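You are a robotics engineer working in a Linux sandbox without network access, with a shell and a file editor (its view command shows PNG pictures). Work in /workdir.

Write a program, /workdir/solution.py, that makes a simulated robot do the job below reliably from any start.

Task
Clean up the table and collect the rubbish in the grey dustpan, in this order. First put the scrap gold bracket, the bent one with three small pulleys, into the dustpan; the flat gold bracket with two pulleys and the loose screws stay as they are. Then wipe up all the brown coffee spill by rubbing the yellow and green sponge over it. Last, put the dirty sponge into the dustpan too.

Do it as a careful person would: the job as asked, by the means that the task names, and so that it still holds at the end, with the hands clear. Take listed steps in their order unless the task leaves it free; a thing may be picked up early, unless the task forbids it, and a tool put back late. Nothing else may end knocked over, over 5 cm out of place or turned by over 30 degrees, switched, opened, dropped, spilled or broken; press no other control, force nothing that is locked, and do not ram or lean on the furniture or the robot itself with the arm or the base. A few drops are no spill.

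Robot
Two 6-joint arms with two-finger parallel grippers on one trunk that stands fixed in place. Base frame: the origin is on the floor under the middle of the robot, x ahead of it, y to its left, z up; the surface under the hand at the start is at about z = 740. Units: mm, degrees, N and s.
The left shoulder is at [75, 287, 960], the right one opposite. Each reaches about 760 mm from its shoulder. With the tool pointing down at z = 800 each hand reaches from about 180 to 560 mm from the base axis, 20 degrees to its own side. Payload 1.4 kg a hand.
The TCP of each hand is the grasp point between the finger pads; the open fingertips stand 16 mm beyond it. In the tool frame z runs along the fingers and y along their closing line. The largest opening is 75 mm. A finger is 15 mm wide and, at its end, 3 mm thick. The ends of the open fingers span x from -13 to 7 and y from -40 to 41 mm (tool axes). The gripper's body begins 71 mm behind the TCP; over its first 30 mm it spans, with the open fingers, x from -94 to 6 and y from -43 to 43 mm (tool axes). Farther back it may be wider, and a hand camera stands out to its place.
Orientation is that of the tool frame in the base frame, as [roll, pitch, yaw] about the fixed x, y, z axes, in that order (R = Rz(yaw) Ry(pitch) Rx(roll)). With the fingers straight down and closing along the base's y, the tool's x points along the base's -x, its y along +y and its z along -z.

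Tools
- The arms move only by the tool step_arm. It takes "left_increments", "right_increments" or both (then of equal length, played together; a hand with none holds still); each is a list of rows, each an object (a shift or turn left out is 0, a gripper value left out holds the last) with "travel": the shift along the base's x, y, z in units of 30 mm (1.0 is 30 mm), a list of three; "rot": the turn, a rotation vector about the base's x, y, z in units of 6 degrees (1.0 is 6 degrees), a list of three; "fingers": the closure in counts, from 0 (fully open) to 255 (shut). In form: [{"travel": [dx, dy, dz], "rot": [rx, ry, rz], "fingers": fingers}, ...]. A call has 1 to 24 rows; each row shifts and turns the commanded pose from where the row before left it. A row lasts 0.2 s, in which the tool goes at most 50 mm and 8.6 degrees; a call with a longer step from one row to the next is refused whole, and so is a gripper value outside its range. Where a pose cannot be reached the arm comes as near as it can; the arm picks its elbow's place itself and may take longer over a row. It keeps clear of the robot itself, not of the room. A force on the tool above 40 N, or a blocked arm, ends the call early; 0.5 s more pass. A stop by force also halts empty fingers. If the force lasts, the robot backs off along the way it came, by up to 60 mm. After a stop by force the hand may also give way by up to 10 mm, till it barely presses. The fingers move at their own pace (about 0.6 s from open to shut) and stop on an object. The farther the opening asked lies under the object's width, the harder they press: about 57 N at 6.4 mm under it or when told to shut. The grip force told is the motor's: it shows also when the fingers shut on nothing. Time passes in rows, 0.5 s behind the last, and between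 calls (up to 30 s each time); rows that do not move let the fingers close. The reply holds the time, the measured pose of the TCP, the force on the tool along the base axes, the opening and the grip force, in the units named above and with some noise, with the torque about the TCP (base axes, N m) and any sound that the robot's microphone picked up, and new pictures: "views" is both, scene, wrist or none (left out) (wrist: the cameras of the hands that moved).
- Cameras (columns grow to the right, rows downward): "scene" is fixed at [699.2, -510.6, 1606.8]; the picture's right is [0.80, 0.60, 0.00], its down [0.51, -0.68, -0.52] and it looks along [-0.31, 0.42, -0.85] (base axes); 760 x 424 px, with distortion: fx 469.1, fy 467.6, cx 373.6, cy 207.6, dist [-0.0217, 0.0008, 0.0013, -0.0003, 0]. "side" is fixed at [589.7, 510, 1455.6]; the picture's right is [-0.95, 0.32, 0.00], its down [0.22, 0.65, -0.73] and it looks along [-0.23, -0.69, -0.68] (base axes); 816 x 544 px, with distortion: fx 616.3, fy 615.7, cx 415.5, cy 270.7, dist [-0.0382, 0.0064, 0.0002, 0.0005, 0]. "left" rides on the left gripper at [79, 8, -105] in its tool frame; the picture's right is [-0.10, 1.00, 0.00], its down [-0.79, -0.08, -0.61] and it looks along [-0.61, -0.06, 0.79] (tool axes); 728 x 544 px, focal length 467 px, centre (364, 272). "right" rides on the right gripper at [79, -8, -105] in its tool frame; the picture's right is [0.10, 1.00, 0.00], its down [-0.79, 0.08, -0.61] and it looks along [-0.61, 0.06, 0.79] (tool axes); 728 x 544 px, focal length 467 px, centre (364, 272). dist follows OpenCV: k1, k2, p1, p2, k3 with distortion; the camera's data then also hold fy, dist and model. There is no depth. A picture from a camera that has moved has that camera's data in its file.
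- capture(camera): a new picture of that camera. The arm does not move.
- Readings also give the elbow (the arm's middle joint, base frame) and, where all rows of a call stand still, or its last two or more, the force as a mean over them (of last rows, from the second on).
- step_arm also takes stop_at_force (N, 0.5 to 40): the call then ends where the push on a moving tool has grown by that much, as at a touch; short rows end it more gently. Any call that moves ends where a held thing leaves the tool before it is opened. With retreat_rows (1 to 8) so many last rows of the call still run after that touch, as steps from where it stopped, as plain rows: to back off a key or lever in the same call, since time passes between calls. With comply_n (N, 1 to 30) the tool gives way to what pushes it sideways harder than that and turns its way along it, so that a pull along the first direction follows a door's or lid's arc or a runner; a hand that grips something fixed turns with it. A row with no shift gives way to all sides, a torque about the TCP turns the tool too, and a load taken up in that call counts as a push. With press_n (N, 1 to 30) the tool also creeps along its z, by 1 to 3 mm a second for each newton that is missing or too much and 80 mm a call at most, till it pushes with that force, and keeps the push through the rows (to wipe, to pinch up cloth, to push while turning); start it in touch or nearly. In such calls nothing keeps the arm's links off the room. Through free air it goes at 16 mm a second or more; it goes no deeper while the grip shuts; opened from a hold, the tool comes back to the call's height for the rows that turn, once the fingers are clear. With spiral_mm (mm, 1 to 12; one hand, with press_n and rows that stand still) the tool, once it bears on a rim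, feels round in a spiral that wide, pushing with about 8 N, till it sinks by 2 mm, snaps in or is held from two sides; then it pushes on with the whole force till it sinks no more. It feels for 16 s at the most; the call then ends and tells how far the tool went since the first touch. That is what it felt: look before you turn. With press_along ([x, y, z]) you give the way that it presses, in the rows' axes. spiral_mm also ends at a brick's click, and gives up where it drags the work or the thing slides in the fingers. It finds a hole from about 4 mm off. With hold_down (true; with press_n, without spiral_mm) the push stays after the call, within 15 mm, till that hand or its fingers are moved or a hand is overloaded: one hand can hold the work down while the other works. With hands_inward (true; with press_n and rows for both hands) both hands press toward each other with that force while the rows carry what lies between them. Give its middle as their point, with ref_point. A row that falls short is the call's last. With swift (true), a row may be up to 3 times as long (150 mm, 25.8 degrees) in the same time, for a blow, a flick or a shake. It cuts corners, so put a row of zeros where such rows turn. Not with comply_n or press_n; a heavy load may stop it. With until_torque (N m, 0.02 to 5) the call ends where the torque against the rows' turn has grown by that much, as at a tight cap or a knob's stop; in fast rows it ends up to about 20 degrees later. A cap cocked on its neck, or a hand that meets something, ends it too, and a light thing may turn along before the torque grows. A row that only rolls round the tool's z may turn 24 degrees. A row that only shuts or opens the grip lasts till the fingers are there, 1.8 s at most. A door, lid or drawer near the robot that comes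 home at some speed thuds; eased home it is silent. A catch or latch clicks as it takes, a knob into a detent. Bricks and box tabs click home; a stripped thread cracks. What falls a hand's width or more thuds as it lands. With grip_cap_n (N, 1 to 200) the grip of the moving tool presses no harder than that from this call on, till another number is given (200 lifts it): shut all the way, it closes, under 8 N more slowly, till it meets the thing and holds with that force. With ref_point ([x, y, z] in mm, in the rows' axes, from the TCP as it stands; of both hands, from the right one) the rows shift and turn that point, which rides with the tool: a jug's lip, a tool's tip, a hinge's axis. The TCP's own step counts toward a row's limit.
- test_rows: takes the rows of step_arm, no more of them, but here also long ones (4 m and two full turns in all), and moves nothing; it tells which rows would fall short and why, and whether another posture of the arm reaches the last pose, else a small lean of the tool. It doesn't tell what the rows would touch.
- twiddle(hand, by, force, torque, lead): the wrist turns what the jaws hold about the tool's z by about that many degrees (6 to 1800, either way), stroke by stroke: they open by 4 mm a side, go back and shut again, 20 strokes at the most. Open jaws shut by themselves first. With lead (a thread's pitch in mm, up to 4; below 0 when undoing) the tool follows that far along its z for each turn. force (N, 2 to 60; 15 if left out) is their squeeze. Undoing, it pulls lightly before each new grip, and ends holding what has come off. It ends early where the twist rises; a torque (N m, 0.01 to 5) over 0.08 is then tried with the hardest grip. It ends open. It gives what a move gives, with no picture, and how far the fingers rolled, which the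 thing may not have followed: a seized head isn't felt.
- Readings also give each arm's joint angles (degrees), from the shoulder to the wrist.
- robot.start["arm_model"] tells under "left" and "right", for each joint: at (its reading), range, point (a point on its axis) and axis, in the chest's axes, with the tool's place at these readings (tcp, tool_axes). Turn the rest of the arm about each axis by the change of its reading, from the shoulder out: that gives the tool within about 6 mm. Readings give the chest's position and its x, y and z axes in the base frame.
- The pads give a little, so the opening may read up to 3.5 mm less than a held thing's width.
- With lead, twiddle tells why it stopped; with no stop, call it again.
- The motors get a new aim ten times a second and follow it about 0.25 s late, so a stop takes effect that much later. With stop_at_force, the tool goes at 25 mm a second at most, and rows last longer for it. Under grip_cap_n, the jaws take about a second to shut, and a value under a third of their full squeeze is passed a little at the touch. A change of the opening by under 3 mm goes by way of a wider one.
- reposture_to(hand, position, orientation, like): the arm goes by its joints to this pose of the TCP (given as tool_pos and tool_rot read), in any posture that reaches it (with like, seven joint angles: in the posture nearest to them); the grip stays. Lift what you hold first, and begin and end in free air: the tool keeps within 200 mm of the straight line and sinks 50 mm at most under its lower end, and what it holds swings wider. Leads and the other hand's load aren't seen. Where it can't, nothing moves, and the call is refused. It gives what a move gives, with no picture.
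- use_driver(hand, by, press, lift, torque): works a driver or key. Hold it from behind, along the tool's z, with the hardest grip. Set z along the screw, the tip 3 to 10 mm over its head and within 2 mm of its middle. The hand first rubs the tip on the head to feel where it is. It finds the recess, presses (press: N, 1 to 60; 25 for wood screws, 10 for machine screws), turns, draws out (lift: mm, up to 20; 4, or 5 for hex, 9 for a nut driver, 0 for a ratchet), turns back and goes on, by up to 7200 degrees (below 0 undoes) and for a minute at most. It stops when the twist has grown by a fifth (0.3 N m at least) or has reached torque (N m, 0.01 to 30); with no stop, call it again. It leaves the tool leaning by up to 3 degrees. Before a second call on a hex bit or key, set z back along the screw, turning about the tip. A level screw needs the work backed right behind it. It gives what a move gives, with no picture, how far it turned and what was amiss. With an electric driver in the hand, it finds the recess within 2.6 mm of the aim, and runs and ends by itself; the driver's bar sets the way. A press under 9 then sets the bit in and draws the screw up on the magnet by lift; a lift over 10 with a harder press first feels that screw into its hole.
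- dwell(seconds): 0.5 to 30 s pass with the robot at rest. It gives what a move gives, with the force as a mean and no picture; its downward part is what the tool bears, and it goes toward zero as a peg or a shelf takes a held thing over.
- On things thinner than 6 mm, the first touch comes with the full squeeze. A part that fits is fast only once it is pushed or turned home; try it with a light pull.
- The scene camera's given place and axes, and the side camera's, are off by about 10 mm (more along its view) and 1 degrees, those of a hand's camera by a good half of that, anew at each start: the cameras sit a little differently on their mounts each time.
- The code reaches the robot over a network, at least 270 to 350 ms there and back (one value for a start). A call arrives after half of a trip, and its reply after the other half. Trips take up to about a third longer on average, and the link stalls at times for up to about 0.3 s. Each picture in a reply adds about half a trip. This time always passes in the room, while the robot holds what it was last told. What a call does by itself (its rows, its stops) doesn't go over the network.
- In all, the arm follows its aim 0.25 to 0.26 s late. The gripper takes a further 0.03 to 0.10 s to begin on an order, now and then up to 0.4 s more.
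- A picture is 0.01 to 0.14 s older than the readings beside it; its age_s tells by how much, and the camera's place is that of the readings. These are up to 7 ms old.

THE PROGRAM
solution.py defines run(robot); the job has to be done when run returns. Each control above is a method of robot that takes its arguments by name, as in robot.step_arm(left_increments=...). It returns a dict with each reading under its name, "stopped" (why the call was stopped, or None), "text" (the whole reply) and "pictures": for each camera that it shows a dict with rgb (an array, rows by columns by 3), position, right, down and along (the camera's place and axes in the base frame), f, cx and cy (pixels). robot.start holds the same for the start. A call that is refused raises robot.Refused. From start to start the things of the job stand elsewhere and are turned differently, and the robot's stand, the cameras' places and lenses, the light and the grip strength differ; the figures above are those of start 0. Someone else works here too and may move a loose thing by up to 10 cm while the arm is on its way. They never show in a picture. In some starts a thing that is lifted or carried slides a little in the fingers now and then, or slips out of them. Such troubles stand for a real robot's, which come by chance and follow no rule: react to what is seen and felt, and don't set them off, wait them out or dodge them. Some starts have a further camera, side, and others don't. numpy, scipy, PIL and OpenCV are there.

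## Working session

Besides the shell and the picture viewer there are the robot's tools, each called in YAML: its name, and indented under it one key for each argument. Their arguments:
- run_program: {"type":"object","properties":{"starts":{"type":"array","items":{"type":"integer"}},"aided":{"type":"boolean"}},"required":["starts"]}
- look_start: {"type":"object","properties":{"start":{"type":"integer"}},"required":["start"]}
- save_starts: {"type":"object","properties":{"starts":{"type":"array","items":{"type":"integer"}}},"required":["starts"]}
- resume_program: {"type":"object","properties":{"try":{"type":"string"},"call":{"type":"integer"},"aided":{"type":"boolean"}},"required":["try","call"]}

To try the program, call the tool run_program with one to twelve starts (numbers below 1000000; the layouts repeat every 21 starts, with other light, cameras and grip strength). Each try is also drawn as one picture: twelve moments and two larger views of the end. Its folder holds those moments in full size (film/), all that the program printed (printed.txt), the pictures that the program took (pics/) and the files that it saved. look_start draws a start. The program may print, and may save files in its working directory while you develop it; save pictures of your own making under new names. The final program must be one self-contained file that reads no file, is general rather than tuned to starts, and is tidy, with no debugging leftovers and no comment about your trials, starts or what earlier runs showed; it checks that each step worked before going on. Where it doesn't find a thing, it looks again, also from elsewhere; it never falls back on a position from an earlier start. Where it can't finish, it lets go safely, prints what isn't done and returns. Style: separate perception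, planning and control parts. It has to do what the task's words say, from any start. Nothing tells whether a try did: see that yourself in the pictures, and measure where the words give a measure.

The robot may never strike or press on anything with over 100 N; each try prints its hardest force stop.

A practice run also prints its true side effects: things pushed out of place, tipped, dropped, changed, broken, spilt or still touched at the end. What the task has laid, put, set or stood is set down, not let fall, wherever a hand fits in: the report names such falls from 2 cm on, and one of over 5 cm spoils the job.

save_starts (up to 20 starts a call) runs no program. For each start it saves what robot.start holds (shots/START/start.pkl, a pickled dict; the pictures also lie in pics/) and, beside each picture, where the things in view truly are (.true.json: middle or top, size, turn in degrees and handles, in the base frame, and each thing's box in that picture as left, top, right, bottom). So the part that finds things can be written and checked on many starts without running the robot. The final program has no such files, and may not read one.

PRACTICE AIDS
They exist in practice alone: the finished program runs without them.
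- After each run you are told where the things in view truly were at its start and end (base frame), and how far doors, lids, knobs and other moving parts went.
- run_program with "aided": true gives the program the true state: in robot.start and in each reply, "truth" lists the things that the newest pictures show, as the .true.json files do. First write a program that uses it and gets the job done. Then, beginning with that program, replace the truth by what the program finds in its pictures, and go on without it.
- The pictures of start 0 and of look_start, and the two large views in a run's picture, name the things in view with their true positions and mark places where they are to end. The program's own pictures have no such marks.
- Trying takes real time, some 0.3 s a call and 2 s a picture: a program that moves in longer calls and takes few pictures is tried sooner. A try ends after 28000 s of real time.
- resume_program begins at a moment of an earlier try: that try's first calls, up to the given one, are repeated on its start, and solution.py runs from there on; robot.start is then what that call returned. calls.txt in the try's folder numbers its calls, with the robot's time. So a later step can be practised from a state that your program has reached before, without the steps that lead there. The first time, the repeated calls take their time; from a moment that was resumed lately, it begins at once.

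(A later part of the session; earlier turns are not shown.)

```bash
cd /workdir/dev; cat p2.py
```

```text
# --------------------------------------------------------------------------------------------------
# Planning
# --------------------------------------------------------------------------------------------------

def pads_on_middle(thing, poses, _opening):
    """Moves poses, without lifting them, to grip a thing's middle; gives them with their costs."""
    poses = poses.shifted((thing.centre - poses.position - poses.rotation @ PAD_MIDDLE) * LEVEL)
    return poses.shifted(poses.centring_shift(thing.centre)), 200 * poses.rotation[:, 2, 1] ** 2


def pads_on_tube(bracket, poses, opening):
    """Moves poses to grip as much of the bracket's tube as they can clear of its pulleys."""
    tube, _, *others = bracket.parts()
    end, outward = tube[4:].mean(axis=0), heading(bracket.yaw)
    rise = poses.tip_rise(opening - TUBE_WIDTH)
    poses = poses.shifted((end - poses.position) * LEVEL - rise)
    for _ in range(5):
        fouling = poses.pad_depth(np.vstack(others)).max(axis=1) + PULLEY_CLEARANCE
        poses = poses.shifted(np.outer(fouling, outward))
        poses = poses.shifted(poses.centring_shift(end))
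    unit = combinations(np.linspace(0, 1, 20), [0, 1], np.linspace(0, 1, 10))
    walls = tube[0] + unit @ (tube[[4, 2, 1]] - tube[0])
    held = np.mean(poses.pad_depth(walls - PULLEY_CLEARANCE * outward) > 0, axis=1)
    return poses.shifted(rise), 0.2 / (held + 0.02) ** 3


@dataclass(frozen=True)
class Grip:
    """A family of ways to set the fingers round a thing."""

    place_pads: Callable
    skews: range      # angles between the thing's length and the finger pads
    slants: range     # slopes of the closing line
    pitches: range    # leans of the fingers about the closing line
    opening: float    # of the fingers before they close
    tolerance: float  # of their place along the pads
    cost: float = 0.0


@dataclass(frozen=True)
class Kind:
    """How one kind of thing is recognised, gripped and laid in the dustpan."""

    name: str
    find: Callable
    least_width: float  # of its outline
    tip_height: float   # of the fingertips over the table while they grip
    squeeze: float      # the opening asked while it is held, as a share of its width
    pan_places: tuple   # offsets from the dustpan's middle line
    grips: tuple


BRACKET = Kind(
    "bracket", find_brackets, BENT_WIDTH, tip_height=0.0, squeeze=0.0, pan_places=(-56, 56),
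    grips=(Grip(pads_on_tube, range(1), range(-35, 36, 7), range(-12, 43, 6),
                opening=40.0, tolerance=3.5),
           Grip(pads_on_middle, range(-36, 37, 12), range(-16, 17, 8), range(-10, 46, 5),
                opening=56.0, tolerance=6.0, cost=6.0),
           Grip(pads_on_middle, range(-90, 90, 10), range(-16, 17, 8), range(0, 49, 12),
                opening=FULL_OPENING, tolerance=6.0, cost=45.0)))
SPONGE = Kind(
    "sponge", find_sponges, 0.0, tip_height=7.0, squeeze=0.56, pan_places=(-40, -20, 0, 20, 40),
    grips=(Grip(pads_on_middle, range(1), range(-8, 9, 4), range(-6, 31, 6),
                opening=FULL_OPENING, tolerance=10.0),))


class Reach:
    """The postures of one arm: azimuth, then pitch, swing and roll of the wrist."""

    def __init__(self, base):
        self.base = base

    @staticmethod
    def rotation(azimuth, pitch=0.0, swing=0.0, roll=0.0):
        angles = np.stack(np.broadcast_arrays(azimuth, -pitch, swing, roll), axis=-1)
        return turn("ZYX", angles[..., :3]) @ turn("XYZ", angles[..., 1:] * UP) @ FINGERS_DOWN

    def azimuth(self, point):
        return bearing(point - self.base)

    def posture(self, pose):
        azimuth = self.azimuth(pose.position + pose.rotation @ WRIST)
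        frame = self.rotation(azimuth) @ FINGERS_DOWN
        wrist = np.swapaxes(frame, -1, -2) @ pose.rotation @ FINGERS_DOWN
        pitch, swing, roll = Rotation.from_matrix(wrist).as_euler("YXZ", degrees=True).T
        return np.array([azimuth, -pitch, swing, roll])

    def slack(self, pose):
        """About how many mm are left before the arm is stretched or a joint is at its stop."""
        azimuth, pitch, swing, roll = self.posture(pose)
        wrist = pose.position + pose.rotation @ WRIST
        out = apart(wrist, self.base) - SHOULDER_OFFSET - WRIST_LINK * np.sin(np.radians(pitch))
        up = wrist[..., 2] - self.base[2] + WRIST_LINK * np.cos(np.radians(pitch))
        span = np.hypot(out, up)
        cosine = (span ** 2 + FOREARM ** 2 - UPPER_ARM ** 2) / (2 * span * FOREARM)
        forearm = np.degrees(np.arctan2(up, out) - np.arccos(np.clip(cosine, -1, 1)))
        angles = [69 - np.abs(azimuth), 87 - np.abs(76.2 + forearm - pitch), 75 - np.abs(swing),
                  116 - np.abs(roll)]
        return np.min([510 - span, out - 120, 3 * np.min(angles, axis=0)], axis=0)

    def strain(self, *poses):
        """The cost of working at these poses; infinite where one is out of reach."""
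        slack = np.min([self.slack(pose) for pose in poses], axis=0)
        return np.where(slack < 2, np.inf, np.maximum(30 - slack, 0) ** 2 / 25)

    def drawn_in(self, pose):
        """The pose, moved toward the shoulder if it is out of reach."""
        inward = -heading(self.posture(pose)[0])
        options = (pose.shifted(distance * inward) for distance in range(0, 100, 4))
        return next((option for option in options if self.slack(option) > 0), pose)


class Terrain:
    """How high the things on the bench reach, with sloping margins round them."""

    def __init__(self, pan, clutter, things=(), with_handle=True):
        points = BENCH.points()
        heights = np.where(clutter, CLUTTER_HEIGHT, 0.0)
        if pan is None:
            heights[:] = PAN_HANDLE_TOP
        else:
            walls = pan.heights(points, with_handle)
            heights = np.where(grown(walls > 0, 3), walls, heights)
        for thing in things:
            heights = np.maximum(heights, thing.size[2] * (thing.inside(points) > 0))
        heights = cv2.dilate(np.float32(heights), disc(1))
        for step in range(10):
            neighbours = disc(1) if step % 2 else np.ones((3, 3), np.uint8)
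            heights = np.maximum(heights, cv2.dilate(heights, neighbours) - 2 * BENCH.cell)
        self.heights = heights

    def depth(self, pose, body, least=0.0):
        """How deep points of the tool dip into the terrain, which is taken as at least so high."""
        points = pose.to_base(body)
        heights = np.maximum(BENCH.sample(self.heights, points), least)
        return np.max(TABLE_Z + heights - points[..., 2], axis=-1)


@dataclass
class Grasp:
    """A pose of the hand round a thing that rests on the bench."""

    kind: Kind
    grip: Grip
    thing: Thing
    pose: Pose
    cost: float = 0.0

    @property
    def squeezed(self):
        return self.kind.squeeze * self.thing.size[1]

    def load(self):
        return self.pose.to_tool(self.thing.points(5))

    def poses_for(self, centres, yaws):
        """The hand's poses when the thing is stood at these places with these directions."""
        turns = turn("XYZ", np.multiply.outer(yaws - self.thing.yaw, UP))
        return self.pose.turned(turns, self.thing.centre).shifted((centres - self.thing.centre) * LEVEL)

    def moved(self, centre, yaw, cost=0.0):
        thing = replace(self.thing, centre=at_height(centre, self.thing.centre[2]), yaw=yaw)
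        return replace(self, thing=thing, pose=self.poses_for(centre, yaw), cost=cost)


def visiting_strain(reach, pose):
    """The cost of coming down to a pose, touching the bench there and leaving again."""
    return reach.strain(pose.shifted(-15 * UP), pose.shifted(25 * UP), pose.drawn_back(70))


def plan_grasps(reach, kind, thing, terrain, failures=()):
    """The grasps that an arm can reach, from the cheapest on; those like a failed one cost more."""
    line_of_sight = np.outer(np.linspace(0.3, 0.9, 7), CAMERA)
    grasps = []
    for grip in kind.grips:
        offset, flip, slant, pitch = combinations(grip.skews, [0, 180], grip.slants, grip.pitches).T
        angles = np.column_stack([thing.yaw + offset + flip, slant, -pitch])
        poses = Pose(np.zeros_like(angles), turn("ZXY", angles) @ FINGERS_DOWN)
        body = hand_points(grip.opening)
        poses.position[:, 2] = TABLE_Z + kind.tip_height - poses.to_base(body)[..., 2].min(axis=1)
        poses, costs = grip.place_pads(thing, poses, grip.opening)
        costs += grip.cost + 0.008 * (pitch - 6) ** 2 + 0.015 * slant ** 2 + 0.25 * np.abs(offset)
        costs += np.maximum(terrain.depth(poses, body) + kind.tip_height, 0)
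        costs += 0.3 * np.maximum(terrain.depth(poses, line_of_sight), 0)
        costs += visiting_strain(reach, poses)
        for failed in failures:
            alike = np.linalg.norm(poses.rotation - failed.pose.rotation, axis=(1, 2)) < 0.3
            costs += (failed.grip == grip) * (3.0 + 4.0 * alike)
        grasps += [Grasp(kind, grip, thing, poses[index], costs[index])
                   for index in np.flatnonzero(np.isfinite(costs))]
    return sorted(grasps, key=lambda grasp: grasp.cost)


def plan_set_downs(reach, grasp, places, terrain):
    """The ways to stand a held thing at one of the places, from the cheapest on."""
    index, yaws = combinations(range(len(places)), range(-180, 180, 15)).T
    centres = places[np.int32(index)]
    poses = grasp.poses_for(centres, grasp.thing.yaw + yaws)
    body = np.vstack([hand_points(grasp.grip.opening), grasp.load()])
    costs = visiting_strain(reach, poses) + 0.01 * np.abs(reach.posture(poses)[3])
    strays = [(0 * UP, 1.0)] + [(14 * heading(yaw), 0.3) for yaw in range(0, 360, 90)]
    for stray, weight in strays:
        costs += weight * np.maximum(terrain.depth(poses.shifted(stray), body) - PAN_FLOOR, 0)
    return [grasp.moved(centres[index], grasp.thing.yaw + yaws[index], costs[index])
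            for index in np.argsort(costs)[:60] if np.isfinite(costs[index])]


def pan_places(pan, kind):
    return pan.to_base(combinations([38, 28, 46], kind.pan_places, [0]))


def free_places(terrain, near):
    """The roomiest places on the bench round a place, on the robot's side of it."""
    places = near + combinations(range(-90, 1, 30), range(-150, 151, 25), [0])
    room = np.array([radius * heading(yaw) for radius in (25, 55) for yaw in range(0, 360, 20)])
    crowding = BENCH.sample(terrain.heights, places[:, None] + room).max(axis=1)
    return places[np.argsort(crowding + 0.05 * apart(places, near))[:8]]


def kept_off(places, body, obstacle, side, gap):
    """The places, moved to one side as far as a body round them needs to clear an obstacle."""
    limit = np.max(obstacle @ side) + gap - np.min(body @ side)
    return places + np.multiply.outer(np.maximum(limit - places @ side, 0), side)


def plan_zigzags(grasp, yaw, spill, pan, gap):
    """For each side of the dustpan's handle: a hub, a place to come down at, and the stroke ends.

    The sponge fits under the handle, but it cannot be lowered or lifted there.
    """
    axes = turn("Z", yaw)
    low, high = np.min(spill.dirt @ axes, axis=0), np.max(spill.dirt @ axes, axis=0)
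    span = np.maximum((high - low - grasp.thing.size) / 2 + WIPE_OVERLAP, [12, 25, 0])
    zigzag = ((low + high) / 2 + combinations([-1, 0, 1], [-1, 1], [0]) * span) @ axes.T
    pose, handle = grasp.poses_for(np.zeros(3), yaw), pan.parts()[1]
    hand = pose.to_base(hand_points(grasp.squeezed))
    hand = hand[hand[:, 2] < TABLE_Z + PAN_HANDLE_TOP + 12]
    loaded = np.vstack([hand, pose.to_base(grasp.load())])
    # Brushed from the side the handle swings a little; pushed on its end it would shift the pan.
    for side, way_in in ((0, 0), (180, 180), (90, 180), (270, 180)):
        places = kept_off(np.vstack([spill.centre, zigzag]), hand, handle, heading(pan.yaw + side),
                          max(gap, 4) if side == way_in else gap)
        if apart(places[0], spill.centre) < SPONGE_SIZE[0]:
            entry = kept_off(places[0], loaded, handle, heading(pan.yaw + way_in), 30)
            yield np.insert(places, 1, entry, axis=0)


@dataclass
class Wipe:
    entry: Pose
    stroke_ends: Pose
    cost: float


def plan_wipe(reach, grasp, yaw, zigzag, dirt, ground):
    """Draws a zigzag in toward its hub until it is in reach and clear of what lies on the bench."""
    hub, ends = zigzag[0], zigzag[1:]
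    options = hub + np.multiply.outer(np.linspace(0, 1, 9), ends - hub)
    poses = grasp.poses_for(options.reshape(-1, 3), np.full(options.size // 3, yaw))
    strains = reach.strain(poses.shifted(-WIPE_DEPTH * UP)).reshape(options.shape[:2])
    depths = np.maximum(ground.depth(poses, hand_points(grasp.squeezed)),
                        ground.depth(poses, grasp.load()) - 1).reshape(strains.shape)
    free = np.logical_and.accumulate(np.isfinite(strains) & (depths <= 0))
    if not free[-1, 0]:
        return None
    chosen = free.sum(axis=0) - 1, np.arange(len(ends))
    overlap = np.max([Thing(end, yaw, grasp.thing.size).inside(dirt)
                      for end in options[chosen][1:]], axis=0)
    missed = np.clip(WIPE_OVERLAP - overlap, 0, 2 * WIPE_OVERLAP)
    poses = grasp.poses_for(options[chosen], np.full(len(ends), yaw))
    roll = np.abs(reach.posture(poses)[3]).mean()
    cost = missed.max() + 5 * missed.mean() + strains[chosen].max() + 0.02 * roll
    return Wipe(poses[0], poses[1:], cost)


def plan_wipes(reach, grasp, spill, pan, gap, ground):
    """Zigzags that carry the sponge out over what is left of a spill, from the cheapest on."""
    yaws = grasp.thing.yaw + np.arange(-180, 180, 15)
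    slacks = reach.slack(grasp.poses_for(spill.centre, yaws))
    wipes = [plan_wipe(reach, grasp, yaw, zigzag, spill.dirt, ground)
             for yaw in yaws[slacks > -20] for zigzag in plan_zigzags(grasp, yaw, spill, pan, gap)]
    return sorted(filter(None, wipes), key=lambda wipe: wipe.cost)


def choose_grasp(grasps, plan_uses):
    """The grasp that is cheapest together with the best use that can be made of it."""
    best = None
    for grasp in grasps[:40]:
        if best is not None and grasp.cost > best.cost - 1:
            break
        for use in plan_uses(grasp)[:1]:
            if best is None or grasp.cost + use.cost < best.cost:
                best = replace(grasp, cost=grasp.cost + use.cost)
    return best


def plan_look(reach, mount, target, distance, aside=0.0, rolls=(0,)):
    """The steepest pose from which the hand's camera sees a place beyond the fingertips."""
    sight = turn("Y", -22 + 14 * abs(aside)) @ UP + [0, aside, 0]
    pitch, roll, farther = combinations(range(-20, 56, 5), rolls, [0, 40, 80, 140, 220, 320]).T
    rotations = reach.rotation(reach.azimuth(target), pitch, -15 * np.sin(np.radians(roll)), roll)
    offsets = mount + np.outer(distance + farther, sight)
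    poses = Pose(target - np.einsum("nij,nj->ni", rotations, offsets), rotations)
    slopes = np.degrees(np.arccos(-(rotations @ sight)[:, 2] / np.linalg.norm(sight)))
    too_low = poses.position[:, 2] < TABLE_Z + 90
    costs = slopes + 0.15 * (farther + np.abs(roll)) + 10 * np.maximum(10 - reach.slack(poses), 0)
    return poses[np.argmin(costs + 500 * too_low)]


def plan_rest(reach):
    position = reach.base + [230, 0.1 * reach.base[1], 20]
    return Pose(position, reach.rotation(reach.azimuth(position)))


def plan_travel(reach, start, goal, body, terrain):
    """Poses along the straight way to a goal, raised where the terrain requires it."""
    first, last = reach.posture(start), reach.posture(goal)
    count = 2 + int(max(apart(start.position, goal.position) / 20, np.abs(last - first).max() / 7))
    poses = Pose(np.linspace(start.position, goal.position, count),
                 reach.rotation(*np.linspace(first, last, count).T))
    lifts = np.maximum(terrain.depth(poses, body, CLUTTER_HEIGHT) + TRAVEL_CLEARANCE, 0)
    poses = poses.shifted(np.outer(maximum_filter1d(lifts, 5), UP))
    return [reach.drawn_in(poses[index]) for index in range(count)]


def plan_rows(start, poses, stride):
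    """Cuts a way into poses that lie no more than one row apart."""
    steps = []
    for pose in poses:
        shift, rotation = start.way_to(pose)
        count = 1 + int(max(np.linalg.norm(shift) / stride, np.linalg.norm(rotation) / 8))
        steps += [Pose(start.position + share * shift, turn_by(share * rotation) @ start.rotation)
                  for share in np.arange(1, count + 1) / count]
        start = pose
    return steps
```

```bash
cd /workdir/dev; sed -n 1,330p p3.py
```

```text
# --------------------------------------------------------------------------------------------------
# Control
# --------------------------------------------------------------------------------------------------

class Trouble(Exception):
    """A step went wrong in a way that another attempt may mend."""


class Arm:
    """One arm's readings, the pose that it was last told, and its simple moves."""

    def __init__(self, robot, side):
        self.robot, self.side, self.reply = robot, side, robot.start
        joints = robot.start["arm_model"][side]["point"]
        self.shoulder = at_height(joints[0], joints[1][2]) + robot.start["chest position"]
        self.command = self.reading
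        self.eye = HandEye(self._shot(), self.shoulder)
        self.grasp = None

    def read(self, name):
        return np.asarray(self.reply[f"{self.side}_{name}"], float)

    @property
    def reach(self):
        return Reach(self.shoulder + self.eye.shift)

    @property
    def reading(self):
        return Pose(self.read("tool_pos"), turn("xyz", self.read("tool_rot")))

    @property
    def pose(self):
        return self.eye.corrected(self.reading)

    @property
    def aim(self):
        return self.eye.corrected(self.command)

    @property
    def opening(self):
        return float(self.read("width"))

    def feels_load(self):
        return self.opening > 3 and self.read("grip_force") > 2.5

    def sees_load(self):
        view = self.look()
        between = self.pose.to_base(combinations([-25, 35], [-15, 15], [0, 25]))
        share = np.mean((view.gold() | view.green())[view.silhouette(between) > 0])
        check(self.grasp.kind.name, None, f"held {share:.2f} w {self.opening}", view, self)  #D
        return share > 0.05 and self.read("grip_force") > 2.5

    def parts(self):
        """Convex parts that enclose the arm and its hand."""
        cube = combinations(*[[-45, 45]] * 3)
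        hand = [self.pose.to_base(part) for part in hand_parts(self.opening)]
        elbow, wrist = self.read("elbow"), self.pose.to_base(WRIST - WRIST_LINK * UP)
        return hand + [np.vstack([elbow + cube, end + cube]) for end in (self.reach.base, wrist)]

    def _shot(self):
        return Shot(self.reply["pictures"][self.side], self.reading, self.opening)

    def _settle(self):
        """Makes the pose that is read the commanded one, as is needed after a call that fell short."""
        self.command = self.reading
        with suppress(self.robot.Refused):
            self.reply = self.robot.reposture_to(
                hand=self.side, position=self.read("tool_pos").tolist(),
                orientation=self.read("tool_rot").tolist(), like=self.read("joint angles").tolist())

    def _send(self, rows, **options):
        """Plays rows and tells whether all of them were carried out."""
        try:
            self.reply = self.robot.step_arm(**{f"{self.side}_increments": rows}, **options)
            stopped = self.reply["stopped"]
        except self.robot.Refused as refusal:
            stopped = str(refusal)
        trace(self, rows, options)  #D
        if not stopped and "out of reach" not in self.reply["text"]:
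            return True
        self._settle()
        # The robot reports a loss also when a thing merely settles between the fingers.
        if stopped and ("left the tool" not in stopped or self.grasp and not self.feels_load()):
            raise Trouble(f"the {self.side} arm was stopped: {stopped}")
        return False

    def follow(self, poses, stride=35.0, opening=None):
        """Goes through the poses and tells whether it got to the last."""
        fingers = {} if opening is None else {"fingers": closure(opening)}
        steps = plan_rows(self.command, [self.eye.as_read(pose) for pose in poses], stride)
        for first in range(0, len(steps), ROWS_PER_CALL):
            rows = []
            for step in steps[first:first + ROWS_PER_CALL]:
                shift, rotation = self.command.way_to(step)
                rows.append({"travel": (shift / 30).tolist(), "rot": (rotation / 6).tolist(),
                             **fingers})
                self.command = step
            if not self._send(rows):
                return False
        return True

    def nudge(self, shift, stride=12.0):
        return self.follow([self.aim.shifted(shift)], stride)

    def set_fingers(self, opening):
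        for _ in range(3):
            if self._send([{"fingers": closure(opening)}, {}, {}, {}], grip_cap_n=GRIP_FORCE):
                break

    def pinch(self, opening):
        """Closes the fingers bit by bit from that opening, with their lower tip on the bench."""
        sink = -self.pose.tip_rise(PINCH_STEP)
        rows = [{"travel": (sink / 30).tolist(), "fingers": closure(width)}
                for width in np.arange(opening, 0, -PINCH_STEP)]
        self.command = self.command.shifted(len(rows) * sink)
        self._send(rows, grip_cap_n=GRIP_FORCE)

    def shoot(self):
        self._send([{}], views="wrist")
        return self._shot()

    def look(self):
        return self.eye.view(self.shoot())

    def travel(self, goal, terrain, opening=None):
        """Goes to a pose, or to as near over it as is safe, and arrives there from above."""
        body = hand_points(max(self.opening, opening or 0))
        if self.grasp:
            body = np.vstack([body, self.grasp.load()])
        for _ in range(3):
            if self.follow(plan_travel(self.reach, self.aim, goal, body, terrain), opening=opening):
                break
        if apart(self.pose.position, goal.position) > 30:
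            raise Trouble(f"the {self.side} arm did not get where it was sent")

    def lower(self, goal, direction):
        """Feels its way down a line through the goal until the hand rests; gives its height over it."""
        slope, lost = direction / -direction[2], 0.0
        height = self.pose.position[2] - goal.position[2]
        for _ in range(30):
            step = np.clip(height / 3, 6, 15)
            astray = (goal.position - height * slope - self.pose.position) * (height > 10)
            onward = (np.clip(height, 0, step) * slope + 0.7 * astray) * LEVEL
            if not self.nudge(onward - step * UP, stride=8.0) and not self.grasp:
                raise Trouble(f"the {self.side} arm is at the end of its reach")
            before, height = height, self.pose.position[2] - goal.position[2]
            lost = lost + step - (before - height) if before - height < step / 2 else 0.0
            lag = self.pose.position[2] - self.aim.position[2]
            if lost > 7 and lag > np.interp(height, [8, 20], [11, 26]):
                self.nudge((lost - 3) * UP)
                return height
            if height < -25:
                break
        raise Trouble(f"the {self.side} hand did not meet the bench")

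    def rise(self, height):
        """Lifts the hand by a little, however much the joints stick."""
        z = self.pose.position[2] + height
        self.nudge((z - self.aim.position[2]) * UP)
        for _ in range(6):
            missing = z - self.pose.position[2]
            if missing < 1.5:
                break
            self.nudge(max(missing, 4.0) * UP)

    def withdraw(self):
        """Backs the open hand out along its fingers, or lifts what it holds."""
        for _ in range(3):
            if self.pose.position[2] > TABLE_Z + 70:
                break
            lag = max(self.pose.position[2] - self.aim.position[2], 0)
            lifted = self.aim.shifted((lag + (28 if self.grasp else 8)) * UP)
            way = [lifted, lifted.drawn_back(25 if self.grasp else 55)]
            if self.follow([self.reach.drawn_in(pose) for pose in way], stride=14.0):
                break

    def let_go(self):
        opening, self.grasp = self.grasp.grip.opening, None
        self.set_fingers(opening)
        self.withdraw()


def closure(opening):
    return int(round(255 * np.clip(1 - opening / FULL_OPENING, 0, 1)))


class Cleanup:
    """The job, step by step, with what is known of the bench."""

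    def __init__(self, robot):
        self.robot = robot
        self.arms = [Arm(robot, side) for side in ("left", "right")]
        self.camera_shifts = {name: np.zeros(3) for name in ("side", "scene")
                              if name in robot.start["pictures"]}
        self.clutter = np.zeros(BENCH.shape, bool)
        self.pan = None
        self.spill = None
        self.things = {}
        self.failed_grasps = []
        self.wiping_passes = 0

    # ---- Looking and getting about

    def other(self, arm):
        return self.arms[1 - self.arms.index(arm)]

    def arm_near(self, place):
        return min(self.arms, key=lambda arm: apart(arm.reach.base, place))

    def terrain(self, without=None, with_handle=True, avoided=False):
        things = [thing for kind, thing in self.things.items() if kind is not without]
        return Terrain(self.pan, self.clutter | avoided, things, with_handle)

    def rest(self, arm):
        pose = plan_rest(arm.reach)
        if np.linalg.norm(arm.pose.position - pose.position) > 30:
            arm.travel(pose, self.terrain(), None if arm.grasp else FULL_OPENING)

    def send(self, arm, pose, opening=None):
        if not self.other(arm).grasp:
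            self.rest(self.other(arm))
        arm.travel(pose, self.terrain(), opening)

    def shoot(self, arm, place, distance, aside=0.0, rolls=(0,)):
        pose = plan_look(arm.reach, arm.eye.mount, place, distance, aside, rolls)
        self.send(arm, pose, FULL_OPENING)
        return arm.shoot()

    def look_at(self, arm, place, distance=250.0):
        return arm.eye.view(self.shoot(arm, place, distance, rolls=(0, -45, 45, -80, 80)))

    def fixed_view(self, name):
        picture = self.robot.capture(camera=name)["pictures"][name]
        view = View(picture, self.camera_shifts[name] + picture["position"], picture_axes(picture))
        view.hide([part for arm in self.arms for part in arm.parts()], 2)
        return view

    def fixed_views(self):
        return map(self.fixed_view, self.camera_shifts)

    def clear_views(self):
        """The fixed cameras' views with both arms out of the way."""
        for arm in self.arms:
            self.rest(arm)
        return list(self.fixed_views())

    def searching_views(self):
        """Ever more laborious looks: by the fixed cameras, then by the hands from many places."""
        yield from self.fixed_views()
        yield from self.clear_views()
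        for arm in self.arms[::-1]:
            for x, share in ((420, 0.1), (420, 1.0), (600, 1.2), (620, 0.3)):
                if not arm.grasp:
                    yield self.look_at(arm, np.array([x, share * arm.reach.base[1], TABLE_Z]), 420)

    def search(self, find):
        return (found for view in self.searching_views() for found in find(view))

    def recognise(self, kind, view, lenience=0.0):
        return [thing for thing in kind.find(view) if thing.size[1] > kind.least_width - lenience]

    def map_clutter(self, view, thing):
        parts = [*self.pan.parts(margin=15), 1.3 * self.spill.outline - 0.3 * self.spill.centre,
                 replace(thing, size=np.add(thing.size, [6, 4, 0])).points()]
        clutter, seen = find_clutter(view, parts)
        near = seen & (apart(BENCH.xy, view.origin) < 1.7 * (view.origin[2] - TABLE_Z))
        self.clutter[near] = clutter[near]

    def note_pan(self, views):
        """Takes the dustpan's place from these views; what lies in it goes along."""
        pans = [pan for view in views for pan in find_dustpans(view)]
        if pans:
            best = max(pans, key=lambda pan: pan.certainty)
            alike = [pan.origin for pan in pans if pan.stands_like(best)]
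            before, self.pan = self.pan, replace(best, origin=np.mean(alike, axis=0))
            for thing in self.things.values():
                if before.holds(thing.centre):
                    thing.centre = self.pan.to_base(before.to_own(thing.centre))
        check("pan", self.pan)  #D

    def pan_is_in_place(self):
        """Tells whether the dustpan is seen where it stood; if not, it is looked for anew."""
        if any(pan.stands_like(self.pan)
               for view in self.fixed_views() for pan in find_dustpans(view, self.pan)):
            return True
        print("PAN DOUBT"); note("PAN DOUBT")  #D
        self.note_pan(self.clear_views())
        return False

    def survey(self):
        """Finds the dustpan and the spill, and makes all the cameras agree on the spill's place."""
        self.pan = next(self.search(find_dustpans), None)
        self.spill = self.spill or next(self.search(find_spills), None)
        if self.pan is None or self.spill is None:
            raise Trouble(f"the {'dustpan' if self.spill else 'spill'} was not found")
        for arm in self.arms:
            looks = ((370, 0.3), (370, -0.3), (290, 0.0), (220, 0.0))
            shots = [self.shoot(arm, self.spill.centre, *look) for look in looks]
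            arm.eye.seat_camera(shots)
            if not arm.eye.level(shots, self.spill):
                self.spill = None
                raise Trouble(f"the {arm.side} hand's camera did not see the spill")
        views = self.clear_views()
        for view, shift in zip(views, self.camera_shifts.values()):
            centre = follow_spill(view, self.spill)
            if centre is not None:
                shift += self.spill.centre - centre
                view.origin += self.spill.centre - centre
        self.note_pan(views)

    # ---- Picking up and setting down

    def best_grasp(self, arm, kind, thing, plan_uses):
        grasps = plan_grasps(arm.reach, kind, thing, self.terrain(without=kind), self.failed_grasps)
        return choose_grasp(grasps, lambda grasp: plan_uses(arm, grasp))

    def examine(self, arm, kind, place, lenience=0.0):
        """Looks closely at a thing and at what lies round it."""
        for _ in range(3):
            view = self.look_at(arm, place)
            thing = nearest(self.recognise(kind, view, lenience), place)
            if thing is None:
                return None
            if thing.whole and apart(thing.centre, place) < 45:
                break
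            place = thing.centre
        self.map_clutter(view, thing)
        self.things[kind] = thing
        check(kind.name, thing, "examine", view)  #D
        return thing
```

```bash
cd /workdir/dev; sed -n 331,602p p3.py; cat dbg.py
```

```text
    def locate(self, kind, arm=None):
        """Finds a thing and measures it with the given hand's camera, or with the nearer hand's."""
        for rough in self.search(lambda view: self.recognise(kind, view, lenience=3.0)):
            check(kind.name, rough, "rough")  #D
            looker = arm or self.arm_near(rough.centre)
            thing = self.examine(looker, kind, rough.centre)
            if thing:
                return looker, thing
        raise Trouble(f"the {kind.name} was not found")

    def resight(self, arm, grasp, doubt):
        """Moves a grasp to where its thing now appears; the hand's height is in doubt by that much."""
        view, last = arm.look(), grasp.thing
        if not self.pan.holds(last.centre):
            view.hide(self.pan.parts_before(last.centre, view.origin), 2)
            if view.share_in_sight(last) < 0.45:
                check(grasp.kind.name, last, "blind", view)  #D
                return grasp
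        seen = nearest(grasp.kind.find(view, last), last.centre)
        check(grasp.kind.name, seen, "servo", view)  #D
        offset = seen.centre - last.centre if seen else np.full(3, np.inf)
        if np.linalg.norm(offset) > 30 or abs(offset[2]) > 6 * doubt or abs(skew(seen.yaw, last.yaw)) > 15:
            raise Trouble(f"the {grasp.kind.name} is no longer where it was seen")
        # Its apparent size tells its distance, which is weighed against the hand's height.
        ray = (seen.centre - view.origin) / np.linalg.norm(seen.centre - view.origin)
        offset -= ray * offset[2] * ray[2] / (ray[2] ** 2 + (doubt / RANGE_DOUBT) ** 2)
        arm.eye.sag += offset[2]
        note("offset", offset, skew(seen.yaw, last.yaw))  #D
        return grasp.moved(last.centre + offset, last.yaw + skew(seen.yaw, last.yaw))

    def straddle(self, arm, grasp):
        """Sets the open fingertips on the bench on both sides of a thing; gives the thing."""
        kind, hover = grasp.kind, grasp.thing.size[2] + HOVER_CLEARANCE
        self.send(arm, grasp.pose.drawn_back(hover + 22), grasp.grip.opening)
        lead = -kind.tip_height * UP if kind.tip_height else -SKID * grasp.pose.rotation[:, 2] * LEVEL
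        for attempt in range(4):
            arm.follow([grasp.pose.drawn_back(hover)], stride=12.0)
            grasp = self.resight(arm, grasp, doubt=7.0)
            height = arm.lower(grasp.pose.shifted(lead), grasp.pose.rotation[:, 2])
            note("touch", height, arm.eye.sag)  #D
            if height + arm.eye.sag > 17:
                raise Trouble(f"the fingers met something on their way down to the {kind.name}")
            arm.eye.sag += height
            grasp = self.resight(arm, grasp, doubt=1.2)
            miss = (grasp.pose.position - arm.pose.position) * LEVEL
            note("miss", miss @ turn("Z", grasp.thing.yaw))  #D
            along = miss - arm.pose.centring_shift(arm.pose.position + miss)
            if np.linalg.norm(along) < grasp.grip.tolerance + attempt / 2:
                return grasp.thing
            lead = lead + miss / 2
            arm.withdraw()
        raise Trouble(f"the fingers could not be set beside the {kind.name}")

    def pick_up(self, arm, grasp):
        show_grasp(self, arm, grasp)  #D
        kind, thing = grasp.kind, self.straddle(arm, grasp)
        if kind.tip_height:
            arm.rise(kind.tip_height)
        else:
            arm.pinch(grasp.grip.opening)
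        arm.set_fingers(grasp.squeezed)
        centre = thing.centre - arm.pose.centring_shift(thing.centre)
        arm.grasp = replace(grasp, pose=arm.pose, thing=replace(thing, centre=centre))
        if not arm.feels_load():
            arm.let_go()
            raise Trouble(f"the fingers missed the {kind.name}")
        self.things.pop(kind, None)
        arm.withdraw()
        self.check_load(arm)

    def check_load(self, arm):
        if not arm.sees_load():
            name = arm.grasp.kind.name
            if arm.feels_load():
                self.put_back(arm)
            else:
                arm.let_go()
            raise Trouble(f"the {name} is not in the hand")

    def carry(self, arm, plan_uses):
        """Brings the held thing over the best place for it."""
        spots = plan_uses(arm, arm.grasp)
        if not spots:
            self.put_back(arm)
            raise Trouble("no free place is within reach")
        show_grasp(self, arm, spots[0])  #D
        self.send(arm, spots[0].pose)
        self.check_load(arm)
        return spots[0]

    def set_down(self, arm, spot):
        height = arm.lower(spot.pose, -UP)
        note("set down", height)  #D
        if height > 25:
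            raise Trouble(f"the {spot.kind.name} met something on its way down")
        self.things[spot.kind] = spot.thing
        arm.rise(3.0)
        arm.let_go()

    def put_back(self, arm):
        self.send(arm, arm.grasp.pose)
        self.set_down(arm, arm.grasp)

    # ---- What can be done with a grasp

    def spots_in_pan(self, arm, grasp):
        places = pan_places(self.pan, grasp.kind)
        return plan_set_downs(arm.reach, grasp, places, self.terrain(without=grasp.kind))

    def spots_to_pass_on(self, arm, grasp):
        """Free, dry places between the arms, where the other hand can take the thing."""
        terrain = self.terrain(without=grasp.kind)
        wet = BENCH.filled(self.spill.outline) & (len(self.spill.dirt) > 0)
        places = free_places(self.terrain(without=grasp.kind, avoided=wet), self.spill.centre)
        spots = [replace(spot, cost=spot.cost + taking.cost)
                 for spot in plan_set_downs(arm.reach, grasp, places, terrain)
                 for taking in plan_grasps(self.other(arm).reach, spot.kind, spot.thing, terrain)[:1]]
        return sorted(spots, key=lambda spot: spot.cost)

    def spots_aside(self, arm, grasp):
        """Places that leave the other hand room to look at the spill."""
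        place = self.spill.centre + [0, np.copysign(240, arm.shoulder[1]), 0]
        return plan_set_downs(arm.reach, grasp, place[None], self.terrain())

    def wipes(self, arm, grasp):
        gap = HANDLE_GAPS[min(self.wiping_passes, len(HANDLE_GAPS) - 1)]
        ground = self.terrain(without=SPONGE, with_handle=False)
        return plan_wipes(arm.reach, grasp, self.spill, self.pan, gap, ground)

    def take(self, kind, plan_uses):
        """Gets a thing into a hand that can make the given use of it, by way of the bench if need be."""
        holder = next((arm for arm in self.arms if arm.grasp), None)
        for _ in range(3):
            if holder and plan_uses(holder, holder.grasp):
                return holder
            if holder:
                self.set_down(holder, self.carry(holder, self.spots_to_pass_on))
            looker, thing = self.locate(kind, holder and self.other(holder))
            self.pan_is_in_place()
            for uses in (plan_uses, self.spots_to_pass_on):
                options = [(arm, self.best_grasp(arm, kind, thing, uses)) for arm in self.arms]
                options = [(arm, grasp) for arm, grasp in options if grasp]
                if options:
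                    break
            else:
                raise Trouble(f"the {kind.name} is out of reach")
            holder, grasp = min(options, key=lambda pair: pair[1].cost)
            if holder is not looker:
                thing = self.examine(holder, kind, thing.centre) or thing
                grasp = self.best_grasp(holder, kind, thing, uses) or grasp
            try:
                self.pick_up(holder, grasp)
            except Trouble:
                self.failed_grasps.append(grasp)
                raise
        raise Trouble(f"no way was found to hold the {kind.name}")

    # ---- The steps of the job

    def lies_in_pan(self, kind):
        self.pan_is_in_place()
        place = self.things[kind].centre
        thing = self.examine(self.arm_near(place), kind, place, lenience=5.0)
        return thing is not None and self.pan.holds(thing.centre)

    def put_in_pan(self, kind):
        arm = self.take(kind, self.spots_in_pan)
        spot = self.carry(arm, self.spots_in_pan)
        if not self.pan_is_in_place():
            spot = self.carry(arm, self.spots_in_pan)
        self.set_down(arm, spot)
        if not self.lies_in_pan(kind):
            raise Trouble(f"the {kind.name} is not seen in the dustpan")

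    def rub(self, arm, wipe, rounds=3):
        """Rubs from stroke end to stroke end, aiming beyond each by what the hand fell short of it."""
        self.send(arm, wipe.entry)
        self.check_load(arm)
        height = arm.lower(wipe.entry, -UP)
        note("rub touch", height)  #D
        if abs(height) > 14:
            self.put_back(arm)
            raise Trouble("the sponge has shifted in the fingers")
        ends, press = wipe.stroke_ends, (height - WIPE_DEPTH) * UP
        leads = np.tile(press, (len(ends.position), 1))
        try:
            for index in list(range(len(leads))) * rounds:
                arm.follow([ends[index].shifted(leads[index])], stride=20.0)
                leads[index] += 0.9 * (ends[index].position - arm.pose.position) * LEVEL
                leads[index, :2] = leads[index, :2].clip(-28, 28)
                note("stroke", index, arm.pose.position - ends[index].position)  #D
        finally:
            arm.follow([wipe.entry.shifted(height * UP)], stride=20.0)
        arm.withdraw()

    def stains(self, arm):
        """What a hand's camera still finds of the spill, from more sides if some of it is hidden."""
        found = []
        for aside in (0.0, 0.35, -0.35):
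            view = arm.eye.view(self.shoot(arm, self.spill.centre, 260, aside))
            view.hide(self.pan.parts(margin=4) + self.other(arm).parts(), 2)
            stains, in_sight = find_stains(view, self.spill)
            show_stains(view, self.spill, stains, in_sight)  #D
            found.append(stains[::1 + len(stains) // 300])
            if in_sight > 0.97:
                break
        return np.vstack(found)

    def wipe(self):
        arm = self.take(SPONGE, self.wipes)
        wipe = self.wipes(arm, arm.grasp)[0]
        note("wipe", wipe.cost, "entry", wipe.entry.position, wipe.stroke_ends.position[:, :2].ravel(), arm.reach.posture(wipe.entry))  #D
        self.rub(arm, wipe)
        self.wiping_passes += 1
        self.carry(arm, self.spots_aside)
        self.pan_is_in_place()
        self.spill.dirt = self.stains(self.other(arm))
        if len(self.spill.dirt):
            raise Trouble("some coffee is left on the table")

    def recover(self):
        """Frees the hands after trouble; what is still held stays held."""
        for arm in self.arms:
            if arm.grasp and not arm.feels_load():
                lifted = arm.pose.position[2] > arm.grasp.pose.position[2] + 15
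                if not (lifted and arm.sees_load()):
                    arm.let_go()
            arm.withdraw()
            if not arm.grasp:
                arm.eye.sag = 0.0

    def persist(self, step):
        """Tries a step until it works; gives the last trouble if it never does."""
        trouble = None
        for _ in range(ATTEMPTS):
            try:
                if trouble:
                    self.recover()
                step()
                return None
            except Trouble as new_trouble:
                trouble = new_trouble
                print("TROUBLE", trouble); note("TROUBLE", trouble)  #D
        return trouble

    def clear_hands(self):
        for arm in self.arms:
            if arm.grasp:
                self.put_back(arm)
            self.rest(arm)

    def run(self):
        steps = [("survey the bench", self.survey),
                 ("put the bent bracket into the dustpan", lambda: self.put_in_pan(BRACKET)),
                 ("wipe up the coffee", self.wipe),
                 ("put the sponge into the dustpan", lambda: self.put_in_pan(SPONGE))]
        for index, (_, step) in enumerate(steps):
            trouble = self.persist(step)
            if trouble:
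                print(f"Not done: {'; '.join(name for name, _ in steps[index:])} ({trouble}).")
                break
        else:
            print("Done: the bracket and the sponge lie in the dustpan and the coffee is wiped up.")
        final_look(self)  #D
        trouble = self.persist(self.clear_hands)
        if trouble:
            print(f"Not done: clear the hands ({trouble}).")


def run(robot):
    Cleanup(robot).run()


import os, pickle, time, traceback
np.set_printoptions(precision=1, suppress=True, linewidth=250)
_TR = open('trace.txt', 'w'); _TRUTH = {}; _N = [0, 0]; _LOG = []
_NAMES = {'bracket': 'three pulley bracket', 'sponge': 'sponge', 'pan': 'dustpan'}
def note(*a):
    print('#', *[round(float(x), 2) if isinstance(x, (float, np.floating)) else x for x in a], file=_TR, flush=True)
def trace(arm, rows, options):
    r = arm.reply; s, w = arm.command.way_to(arm.reading)
    extra = [l for l in r['text'].split('\n') if not l.startswith(('t:', 'left_', 'right_', 'chest', 'truth')) and 'allow a turn' not in l]
    print(_N[1], arm.side[0], 't', r['t'], 'n', len(rows), 'p', arm.reading.position, 'e', s, w, 'f', arm.read('ft_force'), 'w', arm.opening, arm.read('grip_force'), 'sl %.0f' % arm.reach.slack(arm.command), r['stopped'] or '', ' | '.join(extra)[:300], file=_TR, flush=True)
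def _save(tag, im):
    _N[0] += 1; cv2.imwrite('d%03d_%s.jpg' % (_N[0], tag), np.ascontiguousarray(im[..., ::-1]))
_vi = View.__init__
def _init(self, picture, *a, **k):
    _vi(self, picture, *a, **k); self.rgb = np.asarray(picture['rgb'], np.uint8)
View.__init__ = _init
def _yaw(t):
    if 'yaw' in t: return t['yaw']
    if 'corners' not in t: return 0
    k = np.array(t['corners'], float); e = max([k[1] - k[0], k[2] - k[1]], key=lambda v: np.hypot(*v[:2])); return np.degrees(np.arctan2(e[1], e[0]))
def check(name, thing, tag='', view=None, arm=None):
    t = _TRUTH.get(_NAMES[name]); e = ''
    if t and thing is not None:
        c = thing.origin if name == 'pan' else thing.centre
        e = ('err', c - t['centre'], 'yaw', round(float(skew(thing.yaw, _yaw(t)))))
    if t and arm: e = ('in hand', arm.pose.to_tool(np.array(t['centre'])), 'thought', arm.grasp.pose.to_tool(arm.grasp.thing.centre))
    note('check', name, tag, thing and (getattr(thing, 'centre', getattr(thing, 'origin', 0)), round(float(thing.yaw)), np.array(getattr(thing, 'size', 0)), bool(getattr(thing, 'whole', 1))), *e)
    if view is not None:
        im = view.rgb.copy(); im[cv2.morphologyEx(view.visible, cv2.MORPH_GRADIENT, disc(1)) > 0] = (0, 90, 255)
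        if thing is not None and thing.shape:
            for q in thing.parts(): cv2.polylines(im, [cv2.convexHull(np.int32(view.project(q)))], True, (255, 0, 0))
        elif thing is not None:
            for k in (0, 1): cv2.polylines(im, [np.int32(view.project(thing.points()[np.array([0, 2, 6, 4]) + k]))], True, (255, 0, 0))
        _save(name + '_' + tag.split()[0], im)
def show_grasp(job, arm, g):
    note('plan', arm.side, g.kind.name, 'open', g.grip.opening, 'cost', g.cost, 'at', g.pose.position, 'posture', arm.reach.posture(g.pose), 'zxy', Rotation.from_matrix(g.pose.rotation @ FINGERS_DOWN).as_euler('ZXY', degrees=True), 'thing yaw', g.thing.yaw, 'slack', arm.reach.slack(g.pose))
    H = job.terrain(without=g.kind).heights; im = cv2.resize(np.dstack([np.uint8(255 - H * 3.5)] * 3), None, fx=2, fy=2)
    for P, col in ((g.pose.to_base(hand_points(g.grip.opening)), None), (g.thing.points(5), (0, 160, 0))):
        for p in P[np.argsort(-P[:, 2])]:
            u = (p[:2] - BENCH.low) / BENCH.cell * 2; h = int(np.clip((p[2] - TABLE_Z) * 4, 0, 255))
            cv2.circle(im, (int(u[1]), int(u[0])), 1, col or (255 - h, 0, h), -1)
    _save('plan', im[::-1, ::-1])
def show_stains(view, spill, stains, share):
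    note('stains', len(stains), share); im = view.rgb.copy()
    cv2.polylines(im, [np.int32(view.project(spill.centre + (spill.outline - spill.centre) * 1.3))], True, (0, 0, 255))
    for u in np.int32(view.project(stains[::7])): cv2.circle(im, tuple(map(int, u)), 0, (255, 0, 0))
    _save('stains', im)
def _safe(f):
    def g(*a, **k):
        try: f(*a, **k)
        except Exception as e: print('hook', f.__name__, repr(e))
    return g
trace, check, show_grasp, show_stains = map(_safe, (trace, check, show_grasp, show_stains))
class _Robot:
    def __init__(s, r): s.r = r; s.start = r.start; s.Refused = r.Refused; s._t(r.start)
    def _t(s, o):
        for t in o.get('truth') or []: _TRUTH[t['name']] = t
        if o.get('pictures'): _LOG.append((_N[1], {k: v for k, v in o.items() if k != 'text'}))
        _N[1] += 1
        return o
    def step_arm(s, **k): return s._t(s.r.step_arm(**k))
    def reposture_to(s, **k): note('resync'); return s._t(s.r.reposture_to(**k))
    def capture(s, **k): return s._t(s.r.capture(**k))
ATTEMPTS = 6
def final_look(job):
    try:
        arm = job.arms[1]; view = arm.eye.view(job.shoot(arm, job.spill.centre, 260)); view.hide(job.pan.parts(), 8)
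        st, share = find_stains(view, job.spill); note('final stains', len(st), share); _save('final', view.rgb)
        if len(st): print('FINAL STAINS', len(st))
    except Exception as e: print('final look', repr(e))
_run = run
def run(robot):
    try: _run(_Robot(robot))
    except Exception: traceback.print_exc(file=_TR); raise
    finally:
        _TR.flush()
        for _, o in _LOG: o['pictures'] = {n: dict(c, rgb=cv2.imencode('.png', np.asarray(c['rgb']))[1]) for n, c in o['pictures'].items()}
        pickle.dump(_LOG, open('log.pkl', 'wb'))
```

```bash
cd /workdir/dev; cat nt.sh tr.sh bs.sh mm.py lib.py; ls -d /workdir/*/; ls /workdir/*/025_start66 | head -80
```

```text
#!/bin/bash
# nt.sh RUN [pattern] : notes with call numbers
sed 's/array(//g; s/)//g; s/  */ /g; s/\[ /[/g; s/ \]/]/g; s/\.\([], ]\)/\1/g; s/,//g' /workdir/runs/$1/trace.txt | awk '$1!="#"{n=$1} $1=="#"{$1=n; print}' | grep -v ' pan \[\| resync\| tips\| mount\| stroke ' | grep -E "${2:-.}" | sed 's/check //; s/\[94 64 32\] //' | cut -c1-${3:-150}
#!/bin/bash
# tr.sh RUN from to : call lines
sed 's/ hand out of reach, approached as far as the arm can/ OOR/; s/array(//g; s/  */ /g; s/\[ /[/g; s/ \]/]/g' /workdir/runs/$1/trace.txt | awk -v a=$2 -v b=$3 '$1!="#"{n=$1} n>=a && n<=b' | grep -v '^# pan\|^# resync' | cut -c1-${4:-170}
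#!/bin/bash
for r in $(cd /workdir/runs; ls -d $1); do echo == $r; /workdir/dev/nt.sh $r "${2:-plan|touch|held|TROUBLE|set down|miss|offset}" 230 | sed 's/ at \[[^]]*\]//; s/(\[.*True//; s/(\[.*False//; s/the right arm was stopped: stopped in//; s/; the commanded.*//; s/ thing yaw [-0-9.]*//; s/ None//; s/bracket //' | tr '\n' '|'; echo; done
import sys,glob,cv2,os
from mont import mont
fs=[f for p in sys.argv[3:] for f in sorted(glob.glob('/workdir/runs/'+p))]
mont([cv2.resize(cv2.imread(f)[...,::-1],(728,544) if 'plan' not in f else None,fx=728/928,fy=728/928) for f in fs],int(sys.argv[1]),'/workdir/dev/pics/a.png',float(sys.argv[2]),[f.split('_start')[1][:-4] for f in fs])
import os
def note(*a):
    if os.environ.get('V'): print('  #',*a)
exec(''.join(open(f'/workdir/dev/p{i}.py').read() for i in range(4)))
from mont import load,mont
import pickle,glob,time
np.set_printoptions(precision=1,suppress=True,linewidth=200)
def loadlog(run):
    L=pickle.load(open(f'/workdir/runs/{run}/log.pkl','rb'))
    for _,o in L:
        for c in o['pictures'].values(): c['rgb']=cv2.imdecode(c['rgb'],1)
    return L
def shot(o,h): return Shot(o['pictures'][h],Pose(np.array(o[h+'_tool_pos']),turn('xyz',o[h+'_tool_rot'])),o[h+'_width'])
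/workdir/__pycache__/
/workdir/dev/
/workdir/pics/
/workdir/runs/
/workdir/shots/
/workdir/start0/
calls.txt
d001_bracket_examine.jpg
d002_plan.jpg
d003_bracket_servo.jpg
d004_bracket_servo.jpg
d005_bracket_held.jpg
d006_plan.jpg
d007_bracket_held.jpg
d008_bracket_examine.jpg
d009_sponge_examine.jpg
d010_sponge_examine.jpg
d011_plan.jpg
d012_sponge_servo.jpg
d013_sponge_servo.jpg
d014_sponge_held.jpg
d015_sponge_held.jpg
d016_plan.jpg
d017_sponge_held.jpg
d018_stains.jpg
d019_sponge_held.jpg
d020_plan.jpg
d021_sponge_held.jpg
d022_stains.jpg
d023_sponge_held.jpg
d024_plan.jpg
d025_sponge_held.jpg
d026_stains.jpg
d027_sponge_held.jpg
d028_plan.jpg
d029_sponge_held.jpg
d030_stains.jpg
d031_sponge_held.jpg
d032_plan.jpg
d033_sponge_held.jpg
d034_stains.jpg
d035_sponge_held.jpg
d036_plan.jpg
d037_sponge_held.jpg
d038_stains.jpg
d039_final.jpg
film
film.png
log.pkl
pics
printed.txt
solution.py
trace.txt
```

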